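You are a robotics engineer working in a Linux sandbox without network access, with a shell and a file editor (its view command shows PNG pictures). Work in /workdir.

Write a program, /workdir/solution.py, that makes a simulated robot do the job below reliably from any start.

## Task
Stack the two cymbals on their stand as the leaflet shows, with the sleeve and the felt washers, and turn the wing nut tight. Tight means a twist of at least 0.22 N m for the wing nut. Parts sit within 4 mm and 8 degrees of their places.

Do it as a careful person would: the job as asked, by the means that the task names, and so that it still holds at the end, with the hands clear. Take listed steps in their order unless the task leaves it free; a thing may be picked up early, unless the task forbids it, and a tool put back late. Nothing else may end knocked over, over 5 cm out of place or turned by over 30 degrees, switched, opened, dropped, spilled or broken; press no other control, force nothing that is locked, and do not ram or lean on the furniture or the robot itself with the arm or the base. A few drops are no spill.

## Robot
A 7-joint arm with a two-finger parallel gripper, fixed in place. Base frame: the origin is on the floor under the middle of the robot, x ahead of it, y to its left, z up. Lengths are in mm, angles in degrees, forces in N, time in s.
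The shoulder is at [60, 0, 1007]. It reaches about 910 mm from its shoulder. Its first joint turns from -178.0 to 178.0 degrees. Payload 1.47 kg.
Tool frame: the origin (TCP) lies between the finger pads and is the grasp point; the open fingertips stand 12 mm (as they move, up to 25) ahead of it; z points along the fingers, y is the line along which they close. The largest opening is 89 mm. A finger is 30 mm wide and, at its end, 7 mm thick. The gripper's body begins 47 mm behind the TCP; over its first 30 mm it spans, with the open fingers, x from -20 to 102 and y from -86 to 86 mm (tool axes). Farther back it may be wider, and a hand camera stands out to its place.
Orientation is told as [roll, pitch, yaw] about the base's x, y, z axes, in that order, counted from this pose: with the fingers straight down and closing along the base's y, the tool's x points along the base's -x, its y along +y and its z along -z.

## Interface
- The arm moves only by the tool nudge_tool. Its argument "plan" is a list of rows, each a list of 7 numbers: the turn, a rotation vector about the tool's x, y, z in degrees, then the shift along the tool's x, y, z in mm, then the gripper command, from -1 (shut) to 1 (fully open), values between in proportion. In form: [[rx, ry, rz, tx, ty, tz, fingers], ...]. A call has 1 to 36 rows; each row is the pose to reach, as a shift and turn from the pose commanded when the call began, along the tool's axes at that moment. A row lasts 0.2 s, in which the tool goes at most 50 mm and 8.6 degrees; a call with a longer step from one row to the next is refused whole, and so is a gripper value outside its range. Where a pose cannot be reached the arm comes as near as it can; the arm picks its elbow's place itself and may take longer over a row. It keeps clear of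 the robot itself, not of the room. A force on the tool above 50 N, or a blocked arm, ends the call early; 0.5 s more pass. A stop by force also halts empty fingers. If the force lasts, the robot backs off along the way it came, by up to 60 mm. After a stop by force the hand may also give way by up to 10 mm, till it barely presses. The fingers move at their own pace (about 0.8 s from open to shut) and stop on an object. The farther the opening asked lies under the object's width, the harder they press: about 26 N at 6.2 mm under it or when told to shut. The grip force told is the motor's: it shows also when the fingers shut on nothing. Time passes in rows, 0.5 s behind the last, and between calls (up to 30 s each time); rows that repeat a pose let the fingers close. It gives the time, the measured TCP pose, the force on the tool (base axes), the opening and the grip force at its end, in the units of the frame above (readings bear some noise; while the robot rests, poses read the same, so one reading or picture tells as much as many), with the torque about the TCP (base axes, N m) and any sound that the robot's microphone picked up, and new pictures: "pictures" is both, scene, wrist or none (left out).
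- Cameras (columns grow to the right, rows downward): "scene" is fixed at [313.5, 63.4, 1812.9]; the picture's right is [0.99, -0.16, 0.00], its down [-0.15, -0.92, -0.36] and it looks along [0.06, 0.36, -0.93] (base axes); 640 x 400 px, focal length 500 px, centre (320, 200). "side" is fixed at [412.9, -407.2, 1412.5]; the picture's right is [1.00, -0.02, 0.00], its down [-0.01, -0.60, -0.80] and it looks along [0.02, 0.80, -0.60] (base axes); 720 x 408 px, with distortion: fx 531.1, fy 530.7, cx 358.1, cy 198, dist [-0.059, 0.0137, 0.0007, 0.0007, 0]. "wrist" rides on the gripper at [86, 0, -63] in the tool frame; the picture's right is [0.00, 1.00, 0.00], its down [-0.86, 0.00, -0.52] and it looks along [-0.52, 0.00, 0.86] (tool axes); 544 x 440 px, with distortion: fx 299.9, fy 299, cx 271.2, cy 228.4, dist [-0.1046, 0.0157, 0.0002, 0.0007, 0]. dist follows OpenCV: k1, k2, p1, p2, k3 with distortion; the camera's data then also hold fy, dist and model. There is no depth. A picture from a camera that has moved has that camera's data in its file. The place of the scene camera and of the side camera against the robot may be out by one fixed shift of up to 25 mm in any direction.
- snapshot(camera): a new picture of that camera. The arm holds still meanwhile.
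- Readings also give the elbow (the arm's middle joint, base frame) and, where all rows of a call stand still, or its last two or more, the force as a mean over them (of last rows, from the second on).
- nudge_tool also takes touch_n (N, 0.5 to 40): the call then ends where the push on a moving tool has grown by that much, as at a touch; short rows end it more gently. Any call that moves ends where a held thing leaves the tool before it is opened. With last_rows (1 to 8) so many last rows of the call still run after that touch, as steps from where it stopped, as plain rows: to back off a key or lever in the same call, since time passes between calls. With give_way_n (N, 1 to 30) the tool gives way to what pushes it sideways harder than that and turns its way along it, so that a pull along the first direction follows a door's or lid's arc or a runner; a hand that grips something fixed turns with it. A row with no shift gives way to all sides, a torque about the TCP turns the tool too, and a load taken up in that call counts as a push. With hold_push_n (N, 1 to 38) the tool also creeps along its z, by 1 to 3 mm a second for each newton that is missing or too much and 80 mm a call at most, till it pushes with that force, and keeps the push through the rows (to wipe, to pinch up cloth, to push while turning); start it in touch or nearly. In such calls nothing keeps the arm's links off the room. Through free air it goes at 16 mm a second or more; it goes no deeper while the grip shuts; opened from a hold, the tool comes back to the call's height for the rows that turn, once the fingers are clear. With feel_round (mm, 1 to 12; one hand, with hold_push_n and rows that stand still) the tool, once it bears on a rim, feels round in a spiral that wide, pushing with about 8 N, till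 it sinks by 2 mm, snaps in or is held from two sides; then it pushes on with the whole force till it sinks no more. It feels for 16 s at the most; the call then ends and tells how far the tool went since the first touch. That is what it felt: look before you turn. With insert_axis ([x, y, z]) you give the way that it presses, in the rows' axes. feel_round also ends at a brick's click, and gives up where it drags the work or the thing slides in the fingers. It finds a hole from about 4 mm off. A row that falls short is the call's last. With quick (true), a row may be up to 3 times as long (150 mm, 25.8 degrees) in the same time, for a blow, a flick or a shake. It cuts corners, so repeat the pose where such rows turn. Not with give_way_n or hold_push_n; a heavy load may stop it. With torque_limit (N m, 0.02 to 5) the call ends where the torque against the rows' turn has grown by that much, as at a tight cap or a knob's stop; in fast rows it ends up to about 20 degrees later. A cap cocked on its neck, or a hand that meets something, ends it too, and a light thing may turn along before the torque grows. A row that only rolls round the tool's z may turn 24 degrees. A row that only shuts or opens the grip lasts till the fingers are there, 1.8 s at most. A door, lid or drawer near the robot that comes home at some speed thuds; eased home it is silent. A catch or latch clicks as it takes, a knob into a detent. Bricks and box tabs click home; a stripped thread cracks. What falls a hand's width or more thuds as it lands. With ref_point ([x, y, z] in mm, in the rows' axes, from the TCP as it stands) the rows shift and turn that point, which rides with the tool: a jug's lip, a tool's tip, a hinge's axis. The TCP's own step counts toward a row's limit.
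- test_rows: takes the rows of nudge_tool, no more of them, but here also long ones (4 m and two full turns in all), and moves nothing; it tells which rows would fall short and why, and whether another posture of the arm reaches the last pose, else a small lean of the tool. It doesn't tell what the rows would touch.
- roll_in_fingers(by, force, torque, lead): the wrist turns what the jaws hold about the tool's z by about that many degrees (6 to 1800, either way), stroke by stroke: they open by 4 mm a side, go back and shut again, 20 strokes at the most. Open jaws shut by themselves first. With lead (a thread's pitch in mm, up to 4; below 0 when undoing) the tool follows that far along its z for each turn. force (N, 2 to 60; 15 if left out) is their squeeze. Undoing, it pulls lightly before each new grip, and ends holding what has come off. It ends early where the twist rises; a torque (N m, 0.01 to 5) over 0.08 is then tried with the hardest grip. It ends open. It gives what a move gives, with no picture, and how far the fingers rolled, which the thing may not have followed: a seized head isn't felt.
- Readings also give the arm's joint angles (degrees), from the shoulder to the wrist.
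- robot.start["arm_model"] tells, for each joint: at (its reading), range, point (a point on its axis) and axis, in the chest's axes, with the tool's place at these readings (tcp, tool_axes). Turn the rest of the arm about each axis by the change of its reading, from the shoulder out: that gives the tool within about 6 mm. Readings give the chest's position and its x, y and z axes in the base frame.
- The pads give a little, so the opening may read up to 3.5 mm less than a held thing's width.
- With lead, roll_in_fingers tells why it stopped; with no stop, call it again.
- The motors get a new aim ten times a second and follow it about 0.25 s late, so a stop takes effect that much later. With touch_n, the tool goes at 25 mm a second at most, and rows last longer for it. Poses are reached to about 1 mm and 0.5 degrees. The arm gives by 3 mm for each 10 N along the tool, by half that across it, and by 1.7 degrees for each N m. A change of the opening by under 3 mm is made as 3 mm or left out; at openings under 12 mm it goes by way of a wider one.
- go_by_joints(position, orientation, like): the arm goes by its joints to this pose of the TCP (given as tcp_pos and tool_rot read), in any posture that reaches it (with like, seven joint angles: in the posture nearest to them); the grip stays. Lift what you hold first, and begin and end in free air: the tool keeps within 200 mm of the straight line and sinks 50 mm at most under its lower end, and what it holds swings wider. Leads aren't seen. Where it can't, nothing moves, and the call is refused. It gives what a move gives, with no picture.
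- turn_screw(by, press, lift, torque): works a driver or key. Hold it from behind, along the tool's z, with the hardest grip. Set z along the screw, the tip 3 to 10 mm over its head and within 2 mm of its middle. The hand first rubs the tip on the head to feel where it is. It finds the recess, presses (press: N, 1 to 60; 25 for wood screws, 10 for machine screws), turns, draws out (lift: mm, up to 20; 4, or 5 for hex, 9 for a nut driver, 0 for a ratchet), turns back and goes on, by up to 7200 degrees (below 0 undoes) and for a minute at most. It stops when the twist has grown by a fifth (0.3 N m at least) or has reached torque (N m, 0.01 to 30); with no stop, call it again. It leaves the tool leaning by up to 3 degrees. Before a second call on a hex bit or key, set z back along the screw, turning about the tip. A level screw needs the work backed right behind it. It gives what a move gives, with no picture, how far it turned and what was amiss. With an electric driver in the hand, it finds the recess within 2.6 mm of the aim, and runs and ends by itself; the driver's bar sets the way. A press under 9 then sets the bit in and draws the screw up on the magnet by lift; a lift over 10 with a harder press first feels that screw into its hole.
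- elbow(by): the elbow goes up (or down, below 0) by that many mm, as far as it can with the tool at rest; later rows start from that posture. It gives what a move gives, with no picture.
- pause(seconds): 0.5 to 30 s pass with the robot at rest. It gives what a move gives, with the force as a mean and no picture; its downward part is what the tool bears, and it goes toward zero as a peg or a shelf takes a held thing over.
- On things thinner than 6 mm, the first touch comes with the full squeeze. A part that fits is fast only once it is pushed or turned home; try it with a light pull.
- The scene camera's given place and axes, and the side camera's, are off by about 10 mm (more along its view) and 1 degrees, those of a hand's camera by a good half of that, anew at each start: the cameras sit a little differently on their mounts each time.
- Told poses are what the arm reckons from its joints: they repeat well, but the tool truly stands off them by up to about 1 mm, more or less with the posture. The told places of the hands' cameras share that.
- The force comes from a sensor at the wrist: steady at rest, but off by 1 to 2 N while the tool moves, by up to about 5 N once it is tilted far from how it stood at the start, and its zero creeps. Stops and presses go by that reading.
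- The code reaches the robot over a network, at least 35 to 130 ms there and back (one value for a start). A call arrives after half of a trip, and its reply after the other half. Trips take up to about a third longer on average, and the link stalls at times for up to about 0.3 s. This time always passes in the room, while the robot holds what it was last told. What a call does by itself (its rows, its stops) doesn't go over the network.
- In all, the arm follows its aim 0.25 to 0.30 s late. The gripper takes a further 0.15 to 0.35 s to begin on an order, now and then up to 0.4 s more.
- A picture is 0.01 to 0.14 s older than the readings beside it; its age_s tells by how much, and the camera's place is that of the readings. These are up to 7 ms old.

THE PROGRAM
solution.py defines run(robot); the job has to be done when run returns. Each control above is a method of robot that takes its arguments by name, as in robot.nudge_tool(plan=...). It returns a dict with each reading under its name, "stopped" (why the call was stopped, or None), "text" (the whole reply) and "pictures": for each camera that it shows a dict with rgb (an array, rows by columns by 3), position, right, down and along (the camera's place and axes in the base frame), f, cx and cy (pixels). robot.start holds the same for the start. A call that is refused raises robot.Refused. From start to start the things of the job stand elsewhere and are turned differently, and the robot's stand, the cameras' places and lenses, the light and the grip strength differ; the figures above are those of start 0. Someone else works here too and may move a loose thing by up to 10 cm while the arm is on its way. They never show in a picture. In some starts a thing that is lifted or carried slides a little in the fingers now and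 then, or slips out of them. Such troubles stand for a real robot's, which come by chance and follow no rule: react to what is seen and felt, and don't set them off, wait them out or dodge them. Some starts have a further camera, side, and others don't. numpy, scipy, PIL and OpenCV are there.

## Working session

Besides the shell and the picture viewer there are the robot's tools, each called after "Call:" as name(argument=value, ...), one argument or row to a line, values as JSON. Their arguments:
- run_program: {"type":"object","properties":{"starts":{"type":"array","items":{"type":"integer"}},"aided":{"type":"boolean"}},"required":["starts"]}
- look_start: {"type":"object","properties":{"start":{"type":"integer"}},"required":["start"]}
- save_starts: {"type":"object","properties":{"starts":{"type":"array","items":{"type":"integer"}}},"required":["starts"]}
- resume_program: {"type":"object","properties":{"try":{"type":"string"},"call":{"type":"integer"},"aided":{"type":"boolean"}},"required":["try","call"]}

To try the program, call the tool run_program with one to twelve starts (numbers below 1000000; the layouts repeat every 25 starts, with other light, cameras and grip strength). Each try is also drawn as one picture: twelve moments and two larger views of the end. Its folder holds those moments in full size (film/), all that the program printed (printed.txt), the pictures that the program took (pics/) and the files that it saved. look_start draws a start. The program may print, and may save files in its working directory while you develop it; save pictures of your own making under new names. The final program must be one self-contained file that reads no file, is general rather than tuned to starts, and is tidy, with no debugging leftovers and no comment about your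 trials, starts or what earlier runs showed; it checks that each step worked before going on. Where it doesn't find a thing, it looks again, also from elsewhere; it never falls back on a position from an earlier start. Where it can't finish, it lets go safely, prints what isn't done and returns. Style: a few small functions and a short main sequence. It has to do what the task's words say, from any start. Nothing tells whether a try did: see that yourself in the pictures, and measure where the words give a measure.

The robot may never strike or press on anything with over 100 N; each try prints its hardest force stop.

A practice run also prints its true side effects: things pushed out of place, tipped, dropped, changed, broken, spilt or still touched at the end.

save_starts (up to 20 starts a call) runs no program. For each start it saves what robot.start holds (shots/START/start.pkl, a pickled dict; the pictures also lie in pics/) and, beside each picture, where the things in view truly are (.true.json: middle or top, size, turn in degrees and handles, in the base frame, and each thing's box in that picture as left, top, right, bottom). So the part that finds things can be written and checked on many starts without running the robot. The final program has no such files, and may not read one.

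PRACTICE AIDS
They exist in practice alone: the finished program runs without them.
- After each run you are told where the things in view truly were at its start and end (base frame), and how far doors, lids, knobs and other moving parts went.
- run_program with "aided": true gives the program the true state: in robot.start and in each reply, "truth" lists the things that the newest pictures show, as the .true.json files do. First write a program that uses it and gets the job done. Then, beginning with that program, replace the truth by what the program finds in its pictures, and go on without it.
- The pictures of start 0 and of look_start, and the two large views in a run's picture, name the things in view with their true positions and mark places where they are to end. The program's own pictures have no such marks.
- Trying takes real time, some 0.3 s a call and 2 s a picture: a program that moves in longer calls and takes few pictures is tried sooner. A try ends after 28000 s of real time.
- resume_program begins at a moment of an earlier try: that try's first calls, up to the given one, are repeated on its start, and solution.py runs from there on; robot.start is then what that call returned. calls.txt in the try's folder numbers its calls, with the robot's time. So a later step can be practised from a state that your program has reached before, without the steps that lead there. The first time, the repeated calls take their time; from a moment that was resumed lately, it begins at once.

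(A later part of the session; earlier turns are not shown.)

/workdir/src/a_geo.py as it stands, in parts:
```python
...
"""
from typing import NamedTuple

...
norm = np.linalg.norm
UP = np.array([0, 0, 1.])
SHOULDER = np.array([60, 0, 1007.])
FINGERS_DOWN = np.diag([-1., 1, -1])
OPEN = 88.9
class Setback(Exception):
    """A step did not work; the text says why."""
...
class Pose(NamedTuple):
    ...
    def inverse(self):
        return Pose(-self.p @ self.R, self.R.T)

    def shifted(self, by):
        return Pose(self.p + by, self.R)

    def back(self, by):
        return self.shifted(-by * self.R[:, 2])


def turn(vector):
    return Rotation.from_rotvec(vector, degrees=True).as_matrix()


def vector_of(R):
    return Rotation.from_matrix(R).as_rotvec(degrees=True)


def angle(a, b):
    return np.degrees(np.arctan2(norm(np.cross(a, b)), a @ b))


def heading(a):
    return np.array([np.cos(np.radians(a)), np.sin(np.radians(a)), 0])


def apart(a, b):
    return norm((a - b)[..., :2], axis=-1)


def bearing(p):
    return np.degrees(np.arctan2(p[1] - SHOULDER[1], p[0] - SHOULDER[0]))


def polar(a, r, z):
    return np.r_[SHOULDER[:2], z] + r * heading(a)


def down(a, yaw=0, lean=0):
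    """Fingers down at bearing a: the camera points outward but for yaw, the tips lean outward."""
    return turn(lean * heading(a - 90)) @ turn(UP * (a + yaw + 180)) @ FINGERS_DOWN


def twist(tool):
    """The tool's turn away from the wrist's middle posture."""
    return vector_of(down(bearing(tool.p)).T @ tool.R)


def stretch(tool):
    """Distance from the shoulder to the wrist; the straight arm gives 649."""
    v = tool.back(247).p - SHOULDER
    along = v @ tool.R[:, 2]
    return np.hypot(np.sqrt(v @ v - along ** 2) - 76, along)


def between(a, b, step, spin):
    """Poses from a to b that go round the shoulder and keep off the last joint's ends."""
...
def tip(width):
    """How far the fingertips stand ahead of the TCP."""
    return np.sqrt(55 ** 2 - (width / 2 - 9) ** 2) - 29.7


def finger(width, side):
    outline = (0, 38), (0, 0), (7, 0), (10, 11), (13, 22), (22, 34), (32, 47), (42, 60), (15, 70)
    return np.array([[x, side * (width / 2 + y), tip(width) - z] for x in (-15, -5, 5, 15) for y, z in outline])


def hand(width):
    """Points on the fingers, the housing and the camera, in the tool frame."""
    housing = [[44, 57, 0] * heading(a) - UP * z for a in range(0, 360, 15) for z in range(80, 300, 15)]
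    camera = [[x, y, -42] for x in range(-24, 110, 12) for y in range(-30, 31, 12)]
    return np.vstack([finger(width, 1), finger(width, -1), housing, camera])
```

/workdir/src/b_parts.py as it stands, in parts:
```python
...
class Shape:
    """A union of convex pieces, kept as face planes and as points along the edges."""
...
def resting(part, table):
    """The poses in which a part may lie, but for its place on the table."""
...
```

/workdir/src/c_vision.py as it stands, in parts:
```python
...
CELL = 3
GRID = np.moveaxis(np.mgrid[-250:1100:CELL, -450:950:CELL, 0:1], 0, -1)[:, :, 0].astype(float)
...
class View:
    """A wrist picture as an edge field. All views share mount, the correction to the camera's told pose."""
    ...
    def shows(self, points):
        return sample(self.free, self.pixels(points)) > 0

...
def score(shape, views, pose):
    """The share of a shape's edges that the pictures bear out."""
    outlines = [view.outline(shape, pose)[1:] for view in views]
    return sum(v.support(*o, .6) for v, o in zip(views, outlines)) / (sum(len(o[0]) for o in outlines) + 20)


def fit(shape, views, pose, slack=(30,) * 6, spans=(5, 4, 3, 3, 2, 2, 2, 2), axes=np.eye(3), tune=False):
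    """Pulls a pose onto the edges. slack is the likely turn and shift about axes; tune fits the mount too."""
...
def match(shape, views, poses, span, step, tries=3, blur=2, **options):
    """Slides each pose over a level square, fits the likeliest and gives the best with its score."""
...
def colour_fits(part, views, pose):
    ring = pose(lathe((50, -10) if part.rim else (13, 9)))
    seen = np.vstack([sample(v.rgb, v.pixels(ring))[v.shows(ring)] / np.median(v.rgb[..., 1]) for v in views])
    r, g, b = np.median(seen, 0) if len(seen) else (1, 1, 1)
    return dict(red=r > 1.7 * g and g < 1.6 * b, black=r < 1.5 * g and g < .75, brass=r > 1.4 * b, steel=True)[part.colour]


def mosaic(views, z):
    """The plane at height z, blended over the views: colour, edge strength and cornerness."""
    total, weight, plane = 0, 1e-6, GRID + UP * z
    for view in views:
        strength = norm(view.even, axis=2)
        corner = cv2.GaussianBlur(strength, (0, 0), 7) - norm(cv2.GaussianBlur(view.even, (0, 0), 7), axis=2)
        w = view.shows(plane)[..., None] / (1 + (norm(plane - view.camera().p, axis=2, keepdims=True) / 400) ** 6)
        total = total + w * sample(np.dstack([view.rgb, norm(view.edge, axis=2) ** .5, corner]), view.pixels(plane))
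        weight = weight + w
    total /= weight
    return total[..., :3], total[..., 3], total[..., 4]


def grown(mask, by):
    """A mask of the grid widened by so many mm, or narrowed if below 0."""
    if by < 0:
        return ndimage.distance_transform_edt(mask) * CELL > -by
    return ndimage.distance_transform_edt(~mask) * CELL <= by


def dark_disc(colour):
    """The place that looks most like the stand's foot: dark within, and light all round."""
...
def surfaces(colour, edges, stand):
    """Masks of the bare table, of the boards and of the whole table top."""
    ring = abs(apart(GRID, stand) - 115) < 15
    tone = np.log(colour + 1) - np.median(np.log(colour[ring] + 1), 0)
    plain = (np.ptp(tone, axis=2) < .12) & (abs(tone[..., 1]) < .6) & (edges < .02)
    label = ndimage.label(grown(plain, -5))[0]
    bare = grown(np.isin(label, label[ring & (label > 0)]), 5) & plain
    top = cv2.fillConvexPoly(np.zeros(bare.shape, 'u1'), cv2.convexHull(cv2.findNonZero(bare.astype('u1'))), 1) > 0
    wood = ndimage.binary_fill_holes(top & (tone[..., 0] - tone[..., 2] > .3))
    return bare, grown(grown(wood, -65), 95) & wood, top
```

View /workdir/dev/v0.png

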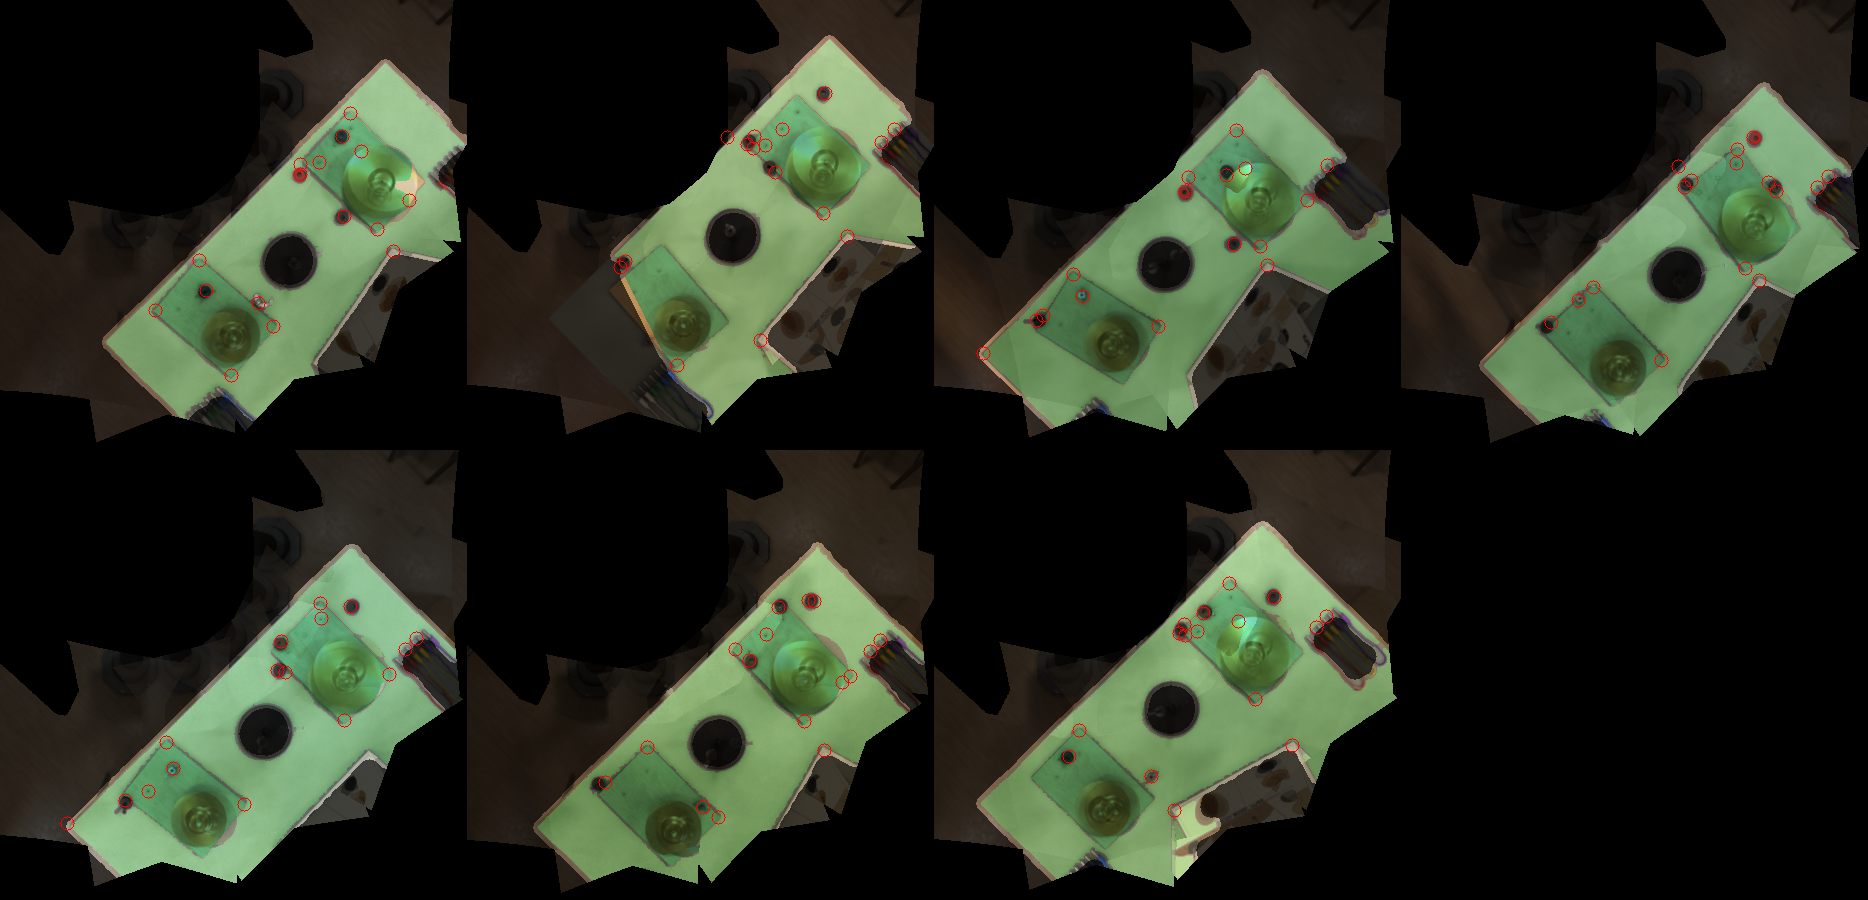

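```bash
cd /workdir; python3 - <<'E'
s=open('src/c_vision.py').read()
s=s.replace('''    plain = (np.ptp(tone, axis=2) < .12) & (abs(tone[..., 1]) < .6) & (edges < .02)
    label = ndimage.label(grown(plain, -5))[0]
    bare = grown(np.isin(label, label[ring & (label > 0)]), 5) & plain
''','''    plain = (np.ptp(tone, axis=2) < .12) & (abs(tone[..., 1] + .15) < .45) & (edges < .02)
    label = ndimage.label(grown(plain, -5))[0]
    bare = grown(np.isin(label, label[grown(plain, -45)]), 5) & plain
''')
s=s.replace('''def grown(''','''def cells(points):
    return np.rint((points - GRID[0, 0])[:, :2] / CELL).clip(0, np.subtract(GRID.shape[:2], 1)).astype('i4')


def grown(''')
s=s.replace('''def mosaic(''','''def recognise(part, views, poses, span, step, **options):
    """Like match, but the score also takes in the colour, and that a felt may pass for the sleeve."""
    sure, pose = match(part.shape, views, poses, span, step, **options)
    if part is SLEEVE:
        sure -= 3 * max(0, score(FELT['shape'], views, fit(FELT['shape'], views, pose)) - sure)
    return sure * colour_fits(part, views, pose), pose


def mosaic(''')
open('src/c_vision.py','w').write(s)
E
cat > src/d_arm.py <<'E'
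# Moving

class Arm:
    def __init__(self, robot):
        self.robot, self.width, self.mount = robot, OPEN, np.zeros(6)
        self.read(robot.start)

    def read(self, reply):
        self.reply, self.gap = reply, reply['gripper_width']
        R = Rotation.from_euler('xyz', reply['tool_rot'], degrees=True).as_matrix()
        self.pose = Pose(np.array(reply['tcp_pos']), R @ FINGERS_DOWN)

    def move(self, *poses, width=None, step=45, spin=8.3, **options):
        """Goes through the poses, with one opening or one for each; tells whether it arrived."""
        way = []
        widths = np.broadcast_to(self.width if width is None else width, len(poses))
        for a, b, w in zip((self.pose, *poses), poses, widths):
            way += [(pose, min(w, OPEN)) for pose in between(a, b, step, spin)]
        self.width = way[-1][1]
        for i in range(0, len(way), 36):
            rows = [(self.pose.inverse() @ pose, w) for pose, w in way[i:i + 36]]
            self.read(self.robot.nudge_tool(plan=[[*vector_of(t.R), *t.p, 2 * w / OPEN - 1] for t, w in rows], **options))
            if self.reply['stopped'] or norm(self.pose.p - way[i:i + 36][-1][0].p) > 8:
                return False
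        return norm(vector_of(self.pose.R.T @ poses[-1].R)) < 4

    def go(self, *poses, **options):
        if not self.move(*poses, **options):
            raise Setback(f"the arm did not arrive ({self.reply['stopped'] or 'out of reach'})")

    def feel(self, *poses, force=3, **options):
        """A slow move that ends at a touch; gives the way left."""
        self.move(*poses, step=3, touch_n=force, **options)
        return norm(self.pose.p - poses[-1].p)

    def grip(self, width):
        self.go(self.pose, self.pose, width=width)

    def holds(self):
        return self.gap > self.width + 1.2

    def overhead(self, tool):
        """The pose over this one in which the hand clears everything, drawn in as far as reach asks."""
        tool = tool.shifted(UP * max(0, 1010 - tool.p[2]))
        while stretch(tool) > 620:
            tool = tool.shifted(-5 * heading(bearing(tool.p)))
        return tool

    def untwist(self, a):
        home = Pose(polar(a, 480, 1060), down(a))
        angles = Rotation.from_matrix(home.R @ FINGERS_DOWN).as_euler('xyz', degrees=True)
        self.read(self.robot.go_by_joints(position=home.p.tolist(), orientation=angles.tolist(), like=[a, 0, 0, 90, 0, 90, 0]))

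    def travel(self, goal, width=None):
        """Up, across and down to goal; an empty hand straightens the elbow on the way."""
        joints = self.reply['joint angles']
        if not self.holds() and max(abs(joints[2]), abs(joints[4])) > 30:
            self.go(self.overhead(self.pose))
            self.untwist(bearing(goal.p))
        self.go(self.overhead(self.pose), self.overhead(goal), goal, width=[self.width] + 2 * [width or self.width])

    def look(self):
        return View(self.robot.snapshot(camera='wrist')['pictures']['wrist'], self.pose, self.gap, self.mount)

    def look_from(self, poses):
        self.travel(poses[0], OPEN)
        views = [self.look()]
        for pose in poses[1:]:
            self.go(pose)
            views.append(self.look())
        return views


def hover(point, yaw, distance, lean=0, side=0):
    """The tool pointing at a point from above, leaning outward as far as reach asks."""
    for lean in range(lean, 60, 3):
        tool = Pose(point, turn(side * heading(bearing(point))) @ down(bearing(point), yaw, lean)).back(distance)
        if stretch(tool) < 630:
            return tool
    raise Setback('a thing is out of reach')


def overview(bearings, r):
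    """Tool poses from which the camera looks straight down on the table."""
    return [Pose(polar(a, r, 1150), down(a, 0, 31)) @ Pose(np.array([-86, 0, 63])) for a in bearings]


E
cat > src/e_job.py <<'E'
# What is where

class Scene:
    """What is known of the table: the stand's foot, the parts on it and those that still lie about."""

    def __init__(self, arm):
        self.arm, self.stand, self.done, self.stack = arm, None, [], STAND
        self.places, self.posts, self.doubts, self.surveys = {}, {}, [], 0
        self.bare = self.ground = None

    def find_stand(self):
        """Finds the stand and calibrates the camera on it, until all views agree."""
        for attempt in range(6):
            views = self.arm.look_from(overview((70, 40, 10), 580 - 60 * (attempt % 2)))
            foot = dark_disc(mosaic(views, 750)[0]) + UP * 740
            top = foot + UP * ROD_TOP
            looks = (0, 90, 30, 0), (45, 70, 10, 25), (70, 50), (140, 50), (0, 50), (-140, 50), (-70, 50), (-45, 70, 10, -25)
            views = self.arm.look_from([hover(top, *look) for look in looks])
            self.arm.mount[:] = 0
            pose = fit(FOOT, views, Pose(foot), (0, 0, 0, 30, 30, 10), (30, 20, 15, 10, 6, 4, 3), tune=True)
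            pose = fit(STAND, views, pose, (0, 0, 0, 30, 30, 10), (4, 3, 2, 2, 2), tune=True)
            singly = [fit(STAND, [view], pose, (0, 0, 0, 30, 30, 0)) for view in views]
            if all(score(FOOT, [view], one) > .55 and apart(one.p, pose.p) < 1.5 for view, one in zip(views, singly)):
                self.stand = pose.p
                return
            self.arm.mount[:] = 0
        raise Setback('the stand was not found')

    def follow_stand(self, view):
        """Checks the stand's place in a picture; tells whether it had moved."""
        slack = 0, 0, 0, 30, 30, 0
        sure, pose = match(self.stack, [view], [Pose(self.stand)], 4, 2, slack=slack)
        if sure < .35:
            sure, pose = match(self.stack, [view], [Pose(self.stand)], 120, 3, slack=slack)
        if sure < .35:
            return False
        shift = apart(pose.p, self.stand)
        if shift > 3 or not self.done:
            self.stand = pose.p
        return shift > 3

    def survey(self):
        """Maps the table and makes a best guess for each part that is not on the stand yet."""
        shift, r = ((0, 580), (8, 660), (-8, 500))[self.surveys % 3]
        self.surveys += 1
        views, table = self.arm.look_from(overview(np.arange(90, -11, -25) + shift, r)), self.stand[2]
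        colour, edges, corner = mosaic(views, table + BOARD)
        self.bare, boards, top = surfaces(colour, edges, self.stand)
        open_top = grown(grown(self.bare | boards, 45), -30)
        unknown = ndimage.distance_transform_edt(top & ~open_top & (apart(GRID, self.stand) > 130)) * CELL
        self.ground = table + BOARD * ndimage.gaussian_filter(boards * 1., 1) + 1.4 * unknown
        peaks = (corner == ndimage.maximum_filter(corner, 11)) & (corner > .2) & open_top & (apart(GRID, SHOULDER) < 890)
        spots, self.places = sorted(zip(corner[peaks], GRID[peaks]), key=lambda s: -s[0]), {}
        for part in sorted(STACK[len(self.done):], key=lambda part: not part.rim):
            guess = self.guess_cymbal(part, views) if part.rim else self.guess_small(part, views, spots)
            if guess is not None:
                self.places[part] = guess
                spots = [s for s in spots if apart(s[1], guess.p) > (part.rim[0] - 5 if part.rim else 30)]

    def guess_cymbal(self, part, views):
        tiles = [polar(a, r, 0) for r in (450, 590, 730, 870) for a in np.arange(-20, 110, 8000 / r)]
        poses = [pose.shifted(tile) for tile in tiles for pose in resting(part, self.stand[2])[:2]]
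        sure, pose = recognise(part, views, poses, 72, 4, blur=3)
        if sure > .4 and pose.p[2] > self.stand[2] + POST_TOP - 8:
            self.posts[part] = Pose(pose.p)
        return pose if sure > .4 else None

    def guess_small(self, part, views, spots):
        poses, best = resting(part, self.stand[2]), (.04, None)
        spots = [s for s in spots if apart(s[1], self.stand) > 45]
        for corner, spot in spots[:6 if part is NUT else 12]:
            near = [view for view in views if view.shows(spot + UP[None] * self.stand[2])[0]] or views
            sure, pose = recognise(part, near, [pose.shifted(spot) for pose in poses], 18, 3, blur=1.5, spans=(3, 2, 2))
            rank = sure * corner / 2 ** sum(p is part and apart(at, pose.p) < 25 for p, at in self.doubts)
            if rank > best[0] and all(apart(pose.p, other.p) > 30 for other in self.places.values()):
                best = rank, pose
        return best[1]

    def locate(self, part):
        """The pose of a part from close pictures, on the stand or where it lies."""
        if part not in self.places:
            self.survey()
        if part not in self.places:
            raise Setback(f'the {part.name} was not seen')
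        guess = self.places.pop(part).p
        if apart(guess, self.stand) < 10 and guess[2] > self.stand[2] + 90:
            guess, distance = self.stand + UP * 150, 80
            spins = resting(part, 0)[:24:2] if part is NUT else [Pose(UP)]
            poses = [Pose(self.stand + UP * z, s.R) for z in np.arange(min(part.seat, NUT_HOME), ROD_TOP + 3, 3) for s in spins]
        else:
            distance = 135 if part.rim or apart(guess, self.stand) < 190 else 110
            poses = [pose.shifted(guess * [1, 1, 0]) for pose in resting(part, self.stand[2])]
            guess = guess + UP * 10
        views = self.arm.look_from([hover(guess, yaw, distance) for yaw in (70, 0, -70)])
        sure, pose = recognise(part, views, poses, 24, 2, tries=12)
        if sure < (.28 if part is NUT else .45):
            self.doubts.append((part, guess))
            raise Setback(f'the {part.name} was not where it was expected')
        if pose.R[2, 2] > np.cos(np.radians(4)):
            pose = fit(part.shape, views, Pose(pose.p, aligned(pose.R, UP)), (0, 0, 30, 30, 30, 30), (2, 2, 2))
        self.places[part] = pose
        return pose

    def seated(self, part, pose):
        low, high = (NUT_HOME - 4, ROD_TOP - 2) if part is NUT else (part.seat - 3.5, part.seat + 3.5)
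        return apart(pose.p, self.stand) < 4 and low < pose.p[2] - self.stand[2] < high and angle(pose.R[:, 2], UP) < 7

    def add(self, part):
        self.done.append(part)
        self.places.pop(part)
        self.stack = Shape(*self.stack.pieces, *(piece + UP * part.seat for piece in part.shape.pieces))

    def heights(self, but):
        """A height map of everything but one part."""
        things = [(self.stack, Pose(self.stand))] + [(POST, pose) for pose in self.posts.values()]
        heights = self.ground
        for shape, pose in things + [(part.shape, pose) for part, pose in self.places.items() if part is not but]:
            for corners in map(pose, shape.pieces):
                hull = cv2.convexHull(cells(corners)[:, ::-1].copy())
                mask = cv2.polylines(cv2.fillConvexPoly(np.zeros(heights.shape, 'u1'), hull, 1), [hull], True, 1, 2)
                heights = np.maximum(heights, mask * corners[:, 2].max())
        return heights


def aligned(R, axis, own=UP):
    """R, turned the shortest way that brings its direction own onto axis."""
    across = np.cross(R @ own, axis)
    return turn(across / (norm(across) + 1e-12) * angle(R @ own, axis)) @ R


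def trouble(heights, tool, width):
    """A cost for a tool pose: nearness to things, to the end of the reach and to the wrist's ends."""
    wrist, reach = norm(twist(tool)), stretch(tool)
    if wrist > 150 or reach > 642:
        return np.inf
    points = tool(hand(width))
    room = (points[:, 2] - heights[tuple(cells(points).T)]).min()
    return 6 * max(0, 1.5 - room) + .5 * max(0, reach - 625) + .03 * wrist


E
cat > src/f_steps.py <<'E'
# Picking up and putting down

def grasps(part, pose, heights):
    """Ways to take a small part, best first: the tool's pose, the opening before, and the grip."""
    found, floor = [], pose(part.shape.corners)[:, 2].min()
    for grip in part.grips:
        for yaw, pitch, roll in product(grip.yaws, range(-130, 131, 10), (0, -10, 10, -20, 20) if part is NUT else (0,)):
            R = pose.R @ turn(UP * yaw) @ FINGERS_DOWN @ turn([0, pitch, 0]) @ turn([roll, 0, 0])
            if R[2, 2] > -.45:
                continue
            straight = grip is part.grips[0] and pitch == roll == 0
            shift = 0 if straight else np.clip(30 * R[2, 0], -10, 10)
            width = grip.width + (9 if straight else 12)
            tool = Pose(pose(UP * grip.centre), R) @ Pose(np.array([shift, 0, grip.depth - tip(grip.width)]))
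            low = min(tool(finger(w, side))[:, 2].min() for w in (width, grip.width) for side in (-1, 1))
            rise = max(0, floor + 1 - low) / -R[2, 2]
            if rise < grip.depth - 2:
                cost = trouble(heights, tool.back(rise), width) + 2 * rise + 20 * (not straight) + .2 * abs(pitch) + .4 * abs(roll)
                found.append((cost, tool.back(rise), width, grip))
    return [f[1:] for f in sorted(found, key=lambda f: f[0]) if f[0] < 120]


def pick_small(scene, part, pose):
    """Takes a small part, from another side where a finger meets something; gives its pose in the hand."""
    arm, ways = scene.arm, grasps(part, pose, scene.heights(part))
    for attempt in range(4):
        if not ways:
            break
        tool, width, grip = ways[0]
        if attempt == 0:
            arm.travel(tool.back(70), width)
        arm.go(tool.back(70), tool.back(40 if part is SLEEVE else 25), width=width)
        if arm.feel(tool, force=4) < 3:
            arm.grip(grip.squeeze)
            if arm.holds() and abs(arm.gap - grip.width) < 9:
                hold = arm.pose.inverse() @ pose
                if arm.feel(arm.pose.back(25), force=8) < 3:
                    arm.go(tool.back(70))
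                    return Pose(hold.p * [1, 0, 1], hold.R)
            arm.grip(width)
            arm.go(tool.back(70))
            break
        arm.go(tool.back(70))
        ways = [way for way in ways if abs(way[0].R[:, 1] @ tool.R[:, 1]) < .85]
    raise Setback(f'the fingers did not get the {part.name}')


def set_down(scene, part, hold):
    """Puts a small part on a free spot within easy reach, as nearly upright as the hand can."""
    arm, heights, table = scene.arm, scene.heights(part), scene.stand[2]
    room = np.minimum(ndimage.distance_transform_edt(scene.bare & (heights < table + 1)) * CELL, 55)
    worth = room - .3 * np.maximum(abs(apart(GRID, SHOULDER) - 520) - 60, 0)
    tilts, found = {0, 12, 25, *(tilt for tilt, _, _ in part.lies if tilt >= 90)}, []
    for _ in range(3):
        spot, loss = GRID.reshape(-1, 3)[worth.argmax()], 55 - worth.max()
        worth[apart(GRID, spot) < 80] = -99
        for yaw, tilt, sign in product(range(0, 360, 20), tilts, (1, -1)):
            R = turn(UP * yaw) @ turn(sign * tilt * hold.R[1])
            pose = Pose(spot + UP * (table - (part.shape.corners @ R[2]).min()), R)
            found.append((trouble(heights, pose @ hold.inverse(), arm.gap + 10) + .6 * tilt + loss, pose))
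    pose = min(found, key=lambda f: f[0])[1]
    tool = pose @ hold.inverse()
    arm.travel(tool.shifted(UP * 30))
    arm.feel(tool.shifted(-UP * 3))
    arm.grip(arm.gap + 14)
    arm.go(arm.pose.back(70))
    scene.places[part] = pose


def level(facing, pitch, side):
    """Fingers pointing along a heading and closing up and down, the camera to the right or to the left."""
    z, x = turn(pitch * heading(facing + 90)) @ heading(facing), heading(facing - 90 * side)
    return np.c_[x, np.cross(z, x), z]


def at_rim(part, pose, facing, side, lift, pitch, width):
    """The tool with its lower finger under a cymbal's rim, which it has raised by the angle lift."""
    (r, drop), R = part.rim, level(facing, pitch, side)
    frame = Pose(pose.p, aligned(np.eye(3), pose.R[:, 2])) @ Pose(14 * heading(facing) + UP, turn(lift * heading(facing + 90)))
    rim = frame(-(r + 14) * heading(facing) - (drop + 1) * UP)
    return Pose(rim, R) @ Pose(np.array([0, -side * width / 2, 28 - tip(width)]))


FACINGS = 30, 45, 20, 60, -30, -45, -20, -60


def pick_cymbal(scene, part, pose):
    """Slips a finger under the rim, tips the cymbal on its post and pinches it; gives its pose in the hand."""
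    arm, heights, ways = scene.arm, scene.heights(part), []
    for order, off in enumerate(FACINGS):
        facing, side = bearing(pose.p) + off, np.sign(off)
        scoop = [at_rim(part, pose, facing, side, 16 * k, 33 - 25 * k, 34 - 20 * k) for k in np.linspace(0, 1, 7)]
        entry = scoop[0] @ Pose(np.array([0, 5 * side, 0]))
        cost = trouble(heights, entry, 34) + trouble(heights, entry.back(25), 34) + trouble(heights, scoop[-1], 14)
        ways.append((cost + 2 * order + 30 * scene.doubts.count((off, part)), off, entry, scoop))
    _, off, entry, scoop = min(ways, key=lambda way: way[0])
    scene.doubts.append((off, part))
    arm.travel(entry.back(50), 34)
    if arm.feel(entry, force=4) < 3:
        arm.go(*scoop, width=np.linspace(34, 14, 7))
        arm.go(at_rim(part, pose, bearing(pose.p) + off, np.sign(off), 16, 8, 2), width=0)
        arm.grip(0)
        if arm.holds():
            hold = at_rim(part, Pose(0 * UP), 0, np.sign(off), 0, -8, 2).inverse()
            arm.go(arm.pose.shifted(UP * 25), step=5)
            return hold
    arm.go(entry.back(50), width=34)
    raise Setback(f'the fingers did not get the {part.name}')


def in_hand(arm, view, part, hold):
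    """Where a part sits in the hand now, in case it has slid between the pads."""
    starts = [arm.pose @ hold.shifted([x, 0, z]) for x, z in product((0, -4, 4), repeat=2)]
    fits = [fit(part.shape, [view], start, (2, 10, 2, 3, .3, 3), (10, 7, 5, 3, 3, 2), arm.pose.R) for start in starts]
    return arm.pose.inverse() @ max(fits, key=lambda pose: score(part.shape, [view], pose))


# Putting on the rod

def over_rod(stand, hold, R, z, lean=0):
    """The tool that holds a part on the rod's axis at height z, upright but for a lean about the tool's x."""
    facing = np.degrees(np.arctan2(R[1, 2], R[0, 2]))
    R = aligned(R, turn(lean * heading(facing + 90)) @ UP, hold.R[:, 2])
    return Pose(stand + UP * z - R @ hold.p, R)


def spiral(pitch, rings):
    return [k * pitch * heading(a) for k in range(rings + 1) for a in np.linspace(0, 360, max(1, 6 * k), endpoint=False)]


def thread_on(scene, part, hold):
    """Lowers a held part over the rod to its seat, feeling round for the hole where it stops short."""
    arm, a = scene.arm, bearing(scene.stand)
    R = down(a, 120 if part is NUT else 0)
    if part.rim:
        side, heights = np.sign(-hold.R[1, 2]), scene.heights(part)
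        options = [level(a + side * off, 4, side) for off in (45, 30, 60, 20, 75)]
        R = min(options, key=lambda R: round(trouble(heights, over_rod(scene.stand, hold, R, part.seat, 12), 14) / 8))

    def tool(z):
        lean = np.interp(z, (part.seat + 3, SLEEVE_TOP), (11, 4)) if part.rim else 0
        return over_rod(scene.stand, hold, R, z, lean)

    arm.travel(tool(ROD_TOP + 30))
    for _ in range(3):
        view = arm.look()
        if not scene.follow_stand(view):
            break
        arm.go(tool(ROD_TOP + 30))
    seen = in_hand(arm, view, part, hold)
    arm.go(tool(ROD_TOP + 12))
    arm.go(tool(ROD_TOP + 8))
    offsets, centre, block = spiral(1.3, 3), np.zeros(3), ROD_TOP
    slack = 6 if part.rim else 2
    while offsets:
        shift = centre + offsets.pop(0)
        z = (arm.pose @ hold).p[2] - scene.stand[2]
        way = [tool(z + 1.5).shifted(shift)] + [tool(h).shifted(shift) for h in (SLEEVE_TOP, part.seat + 3) if part.seat < h < z]
        if z < ROD_TOP + 4:
            arm.move(arm.pose.shifted(UP * 1.5), way[0])
        arm.feel(*way[1:], tool(part.seat - 3).shifted(shift), force=2.5)
        z = (arm.pose @ hold).p[2] - scene.stand[2]
        if not arm.holds():
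            raise Setback(f'the {part.name} slipped out')
        if z < part.seat + slack:
            return
        if z < block - 4:
            offsets, centre, block = spiral(1, 2)[1:], shift, z
    arm.go(arm.pose.shifted(UP * 60))
    raise Setback(f'the {part.name} did not go over the rod')


def let_go(arm, part):
    if part.rim:
        arm.grip(14)
        arm.go(arm.pose.shifted(-45 * arm.pose.R[:, 2] * [1, 1, 0] - 6 * UP), step=4)
    else:
        arm.grip(62 if part is NUT else arm.gap + 16)
        arm.go(arm.pose.shifted(UP * 40))


def screw(arm, by, sink=0, centre=(0, 0, 0), **options):
    """Turns the hand clockwise about the upright through a point of the tool frame."""
    axis = Pose(arm.pose(np.array(centre)))
    start, parts = axis.inverse() @ arm.pose, np.linspace(0, 1, int(by // 8) + 2)[1:]
    return arm.move(*(Pose(axis.p - UP * sink * k, turn(-UP * by * k)) @ start for k in parts), **options)


def tighten(scene, pose):
    """Turns the nut down by half turns, and at last in small steps, until the twist is well over the mark."""
    arm, a = scene.arm, bearing(scene.stand)
    yaw = (np.degrees(np.arctan2(pose.R[1, 0], pose.R[0, 0])) - a + 50) % 180 - 50
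    place = scene.stand + UP * (NUT_HOME + 5.5 + tip(21))
    arm.travel(Pose(place + UP * 30, down(a, yaw)), 62)
    for _ in range(26):
        arm.go(Pose(place, down(a, yaw)), width=62)
        arm.go(Pose(place, down(a, yaw)))
        rest = arm.reply['moment'][2]
        arm.grip(0)
        if not 17 < arm.gap < 40:
            break
        torque = 0
        while (left := 90 - twist(arm.pose)[2]) > 4:
            by = 3 if torque > .08 else left
            screw(arm, by, by / 180, torque_limit=.1)
            torque = arm.reply['moment'][2] - rest
            if torque > TIGHT:
                return let_go(arm, NUT)
        arm.grip(62)
        yaw = 90
    let_go(arm, NUT)
    raise Setback('the wing nut did not get tight')


TIGHT = .42


def put_on(scene, part):
    """One round of work on a part; tells whether it is seen to be in its place."""
    arm, pose = scene.arm, scene.locate(part)
    if scene.seated(part, pose):
        if part is NUT:
            tighten(scene, pose)
            return scene.locate(NUT).p[2] < scene.stand[2] + NUT_HOME + 3
        return True
    hold = (pick_cymbal if part.rim else pick_small)(scene, part, pose)
    if not part.rim and (hold.R[2, 2] > -.997 or abs(arm.gap - part.grips[0].width) > 9):
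        set_down(scene, part, hold)
        return False
    thread_on(scene, part, hold)
    if part is NUT:
        screw(arm, 230, 2, hold.p)
    let_go(arm, part)
    scene.places[part] = Pose(scene.stand + UP * part.seat)
    return False


def run(robot):
    arm = Arm(robot)
    scene = Scene(arm)
    arm.go(arm.overhead(arm.pose))
    arm.untwist(70)
    scene.find_stand()
    for part in STACK:
        for _ in range(8):
            try:
                if put_on(scene, part):
                    break
            except Setback as why:
                print(why)
                if arm.holds():
                    return
        else:
            print('not done', part.name)
            return
        scene.add(part)
    arm.travel(Pose(polar(bearing(scene.stand), 450, 1060), down(bearing(scene.stand))))
E
sed -i 's/^from typing import NamedTuple/from itertools import product\nfrom typing import NamedTuple/' src/a_geo.py
cat > dev/debug.py <<'E'


# ---- practice only ----
import pickle, time, sys
np.set_printoptions(precision=1, suppress=True, linewidth=200)
LOG = open('log.txt', 'w'); DBG = dict(n=0, part=None, arm=None, truth=[])
def log(*a): print(*a, file=LOG, flush=True)
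TN = {'sleeve': ('cymbal sleeve', 22), 'red felt': ('red felt washer', 6), 'first black felt': ('black felt washer', 6), 'second black felt': ('black felt washer', 6),
      'wing nut': ('wing nut', 11.5), 'large cymbal': ('large cymbal', -9), 'small cymbal': ('small cymbal', -7.5)}
def true_of(part, near):
    L = [t for t in DBG['truth'] if t['name'] == TN[part.name][0]]
    return min(L, key=lambda t: norm(t['centre'] - near)) if L else None
def versus(part, pose):
    t = true_of(part, pose.p)
    return '' if t is None else f"err {pose(UP * TN[part.name][1]) - t['centre']} tilt {angle(pose.R[:, 2], UP):.1f}/{t['tilt']}"
_read = Arm.read
def read(self, r):
    _read(self, r); DBG['arm'] = self; DBG['n'] += 1
    if r.get('truth'): DBG['truth'] = r['truth']
    f = sys._getframe(1)
    while f.f_code.co_name in ('move', 'go', 'feel', 'grip', 'read', 'travel', 'screw', 'wrapped'): f = f.f_back
    t = true_of(DBG['part'], self.pose.p) if DBG['part'] else None
    extra = f"| {t['centre']} t{t['tilt']} hand {self.pose.inverse()(np.array(t['centre']))}" if t and self.width < 80 else ''
    log(f"  {DBG['n'] - 1} {r['time_s']:.0f}s {f.f_code.co_name} {self.pose.p} tw{twist(self.pose).round().astype(int)} F{r['contact_force']} M{r['moment'][2]} w{self.gap}/{r['grasp_force']} J{np.round(r['joint angles']).astype(int)[[2, 4, 5, 6]]} {(r['stopped'] or '')[:70]} {r.get('sound') or ''} {extra}")
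Arm.read = read
def look(self):
    r = self.robot.snapshot(camera='wrist'); DBG['n'] += 1
    if r.get('truth'): DBG['truth'] = r['truth']
    f = sys._getframe(1); f = f.f_back if f.f_code.co_name == 'look_from' else f
    r['reading'] = {k: v for k, v in self.reply.items() if k != 'pictures'}; r['mount'] = self.mount.copy()
    r['extra'] = dict(part=DBG['part'] and DBG['part'].name, hold=tuple(f.f_locals['hold']) if f.f_locals.get('hold') is not None else None, stand=DBG.get('scene') and DBG['scene'].stand)
    pickle.dump(r, open(f"{DBG['n'] - 1:03d}_{f.f_code.co_name}.pkl", 'wb'))
    return View(r['pictures']['wrist'], self.pose, self.gap, self.mount)
Arm.look = look
def wrap(owner, name, after=None, before=None):
    old = owner[name] if isinstance(owner, dict) else getattr(owner, name)
    def wrapped(*a, **k):
        if before: before(*a)
        try: out = old(*a, **k)
        except Setback as e: log('SETBACK in', name, e); raise
        if after:
            s = after(out, *a, **k)
            if s: log(s)
        return out
    if isinstance(owner, dict): owner[name] = wrapped
    else: setattr(owner, name, wrapped)
G = globals()
def _b(scene, part, *a): DBG['part'] = part; DBG['scene'] = scene; log('==', part.name)
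wrap(G, 'put_on', before=_b)
wrap(Scene, 'find_stand', lambda o, s: f'stand {s.stand} mount {s.arm.mount}')
wrap(Scene, 'follow_stand', lambda o, s, v: f'follow {o} {s.stand} score {score(s.stack, [v], Pose(s.stand)):.2f}')
wrap(Scene, 'survey', lambda o, s: 'survey ' + ' '.join(f'{p.name[:7]}{q.p.round()}' for p, q in s.places.items()))
wrap(Scene, 'locate', lambda o, s, p: f'located {p.name} {o.p} {versus(p, o)}')
wrap(G, 'recognise', lambda o, p, v, *a, **k: k.get('tries') and f'recognise {o[0]:.2f} {o[1].p} tilt {angle(o[1].R[:, 2], UP):.1f}')
wrap(G, 'in_hand', lambda o, arm, v, p, h, *a: f'in_hand prior {h.p} seen {o.p} turn {vector_of(o.R @ h.R.T)} score {score(p.shape, [v], arm.pose @ o):.2f} prior {versus(p, arm.pose @ h)} seen {versus(p, arm.pose @ o)}')
E
cat > dev/mk.sh <<'E'
#!/bin/bash
cd /workdir; cat src/[a-z]_*.py > solution.py; [ "$1" = clean ] || cat dev/debug.py >> solution.py
python3 -c "import ast;ast.parse(open('solution.py').read())"
E
chmod +x dev/mk.sh; dev/mk.sh; python3 -m pyflakes solution.py 2>&1 | head; wc -l src/*
```

```text
python3.13: No module named pyflakes
  121 src/a_geo.py
  104 src/b_parts.py
  181 src/c_vision.py
   87 src/d_arm.py
  140 src/e_job.py
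  257 src/f_steps.py
  890 total
```

Call:
run_program(
  starts=[20,45],
  aided=true,
)

```text
start 20: the program ran to its end; ended at 542 s after 320 calls; force stops 0; side effects: cy felt1 is still touched; picture: runs/016_start20/film.png
truly, at the start (base frame, mm): cymbal stand middle [503.0, 364.0, 823.0], turned -41.0 degrees; cymbal sleeve middle [670.0, 97.0, 771.0], turned 86.0 degrees; red felt washer middle [257.0, 370.0, 746.0], turned 175.0 degrees; large cymbal middle [288.0, 595.0, 800.0], turned -48.0 degrees; black felt washer middle [139.0, 495.0, 755.0], turned -135.0 degrees; small cymbal middle [768.0, 181.0, 801.0], turned -42.0 degrees; black felt washer middle [236.0, 473.0, 755.0], turned 67.0 degrees; wing nut middle [746.0, 83.0, 761.0], turned -70.0 degrees; felt board middle [255.0, 565.0, 779.0], turned -48.0 degrees
truly, at the end (base frame, mm): cymbal stand middle [503.0, 363.0, 823.0], turned -41.0 degrees; cymbal sleeve middle [503.0, 364.0, 867.0], turned 109.0 degrees; red felt washer middle [503.0, 364.0, 861.0], turned 165.0 degrees; large cymbal middle [503.0, 363.0, 858.0], turned -62.0 degrees; black felt washer middle [505.0, 361.0, 960.0], turned 144.0 degrees; small cymbal middle [503.0, 363.0, 873.0], turned -2.0 degrees; black felt washer middle [503.0, 363.0, 875.0], turned 32.0 degrees; wing nut middle [746.0, 83.0, 761.0], turned -70.0 degrees; cymbal leaflet middle [729.0, 605.0, 873.0], turned -35.0 degrees; cymbal board middle [731.0, 140.0, 779.0], turned -42.0 degrees; felt board middle [255.0, 565.0, 779.0], turned -48.0 degrees
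the fingers did not get the red felt
the red felt was not where it was expected
the second black felt did not go over the rod

start 45: the program ran to its end; ended at 156 s after 108 calls; force stops 0; side effects: cy seat is still touched; picture: runs/016_start45/film.png
truly, at the start (base frame, mm): cymbal stand middle [503.0, 364.0, 823.0], turned -41.0 degrees; cymbal sleeve middle [670.0, 97.0, 771.0], turned 86.0 degrees; red felt washer middle [257.0, 370.0, 746.0], turned 175.0 degrees; large cymbal middle [288.0, 595.0, 800.0], turned -48.0 degrees; black felt washer middle [139.0, 495.0, 755.0], turned -135.0 degrees; small cymbal middle [768.0, 182.0, 801.0], turned -42.0 degrees; black felt washer middle [236.0, 473.0, 755.0], turned 67.0 degrees; wing nut middle [746.0, 83.0, 761.0], turned -70.0 degrees; felt board middle [254.0, 565.0, 779.0], turned -48.0 degrees
truly, at the end (base frame, mm): cymbal stand middle [503.0, 364.0, 823.0], turned -41.0 degrees; cymbal sleeve middle [504.0, 363.0, 967.0], turned 118.0 degrees; red felt washer middle [257.0, 370.0, 746.0], turned 175.0 degrees; large cymbal middle [288.0, 595.0, 800.0], turned -48.0 degrees; black felt washer middle [139.0, 495.0, 755.0], turned -135.0 degrees; small cymbal middle [768.0, 182.0, 801.0], turned -42.0 degrees; black felt washer middle [236.0, 473.0, 755.0], turned 67.0 degrees; wing nut middle [746.0, 83.0, 761.0], turned -70.0 degrees; cymbal leaflet middle [729.0, 605.0, 873.0], turned -35.0 degrees; cymbal board middle [731.0, 141.0, 779.0], turned -42.0 degrees; felt board middle [254.0, 565.0, 779.0], turned -48.0 degrees
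the sleeve did not go over the rod
```

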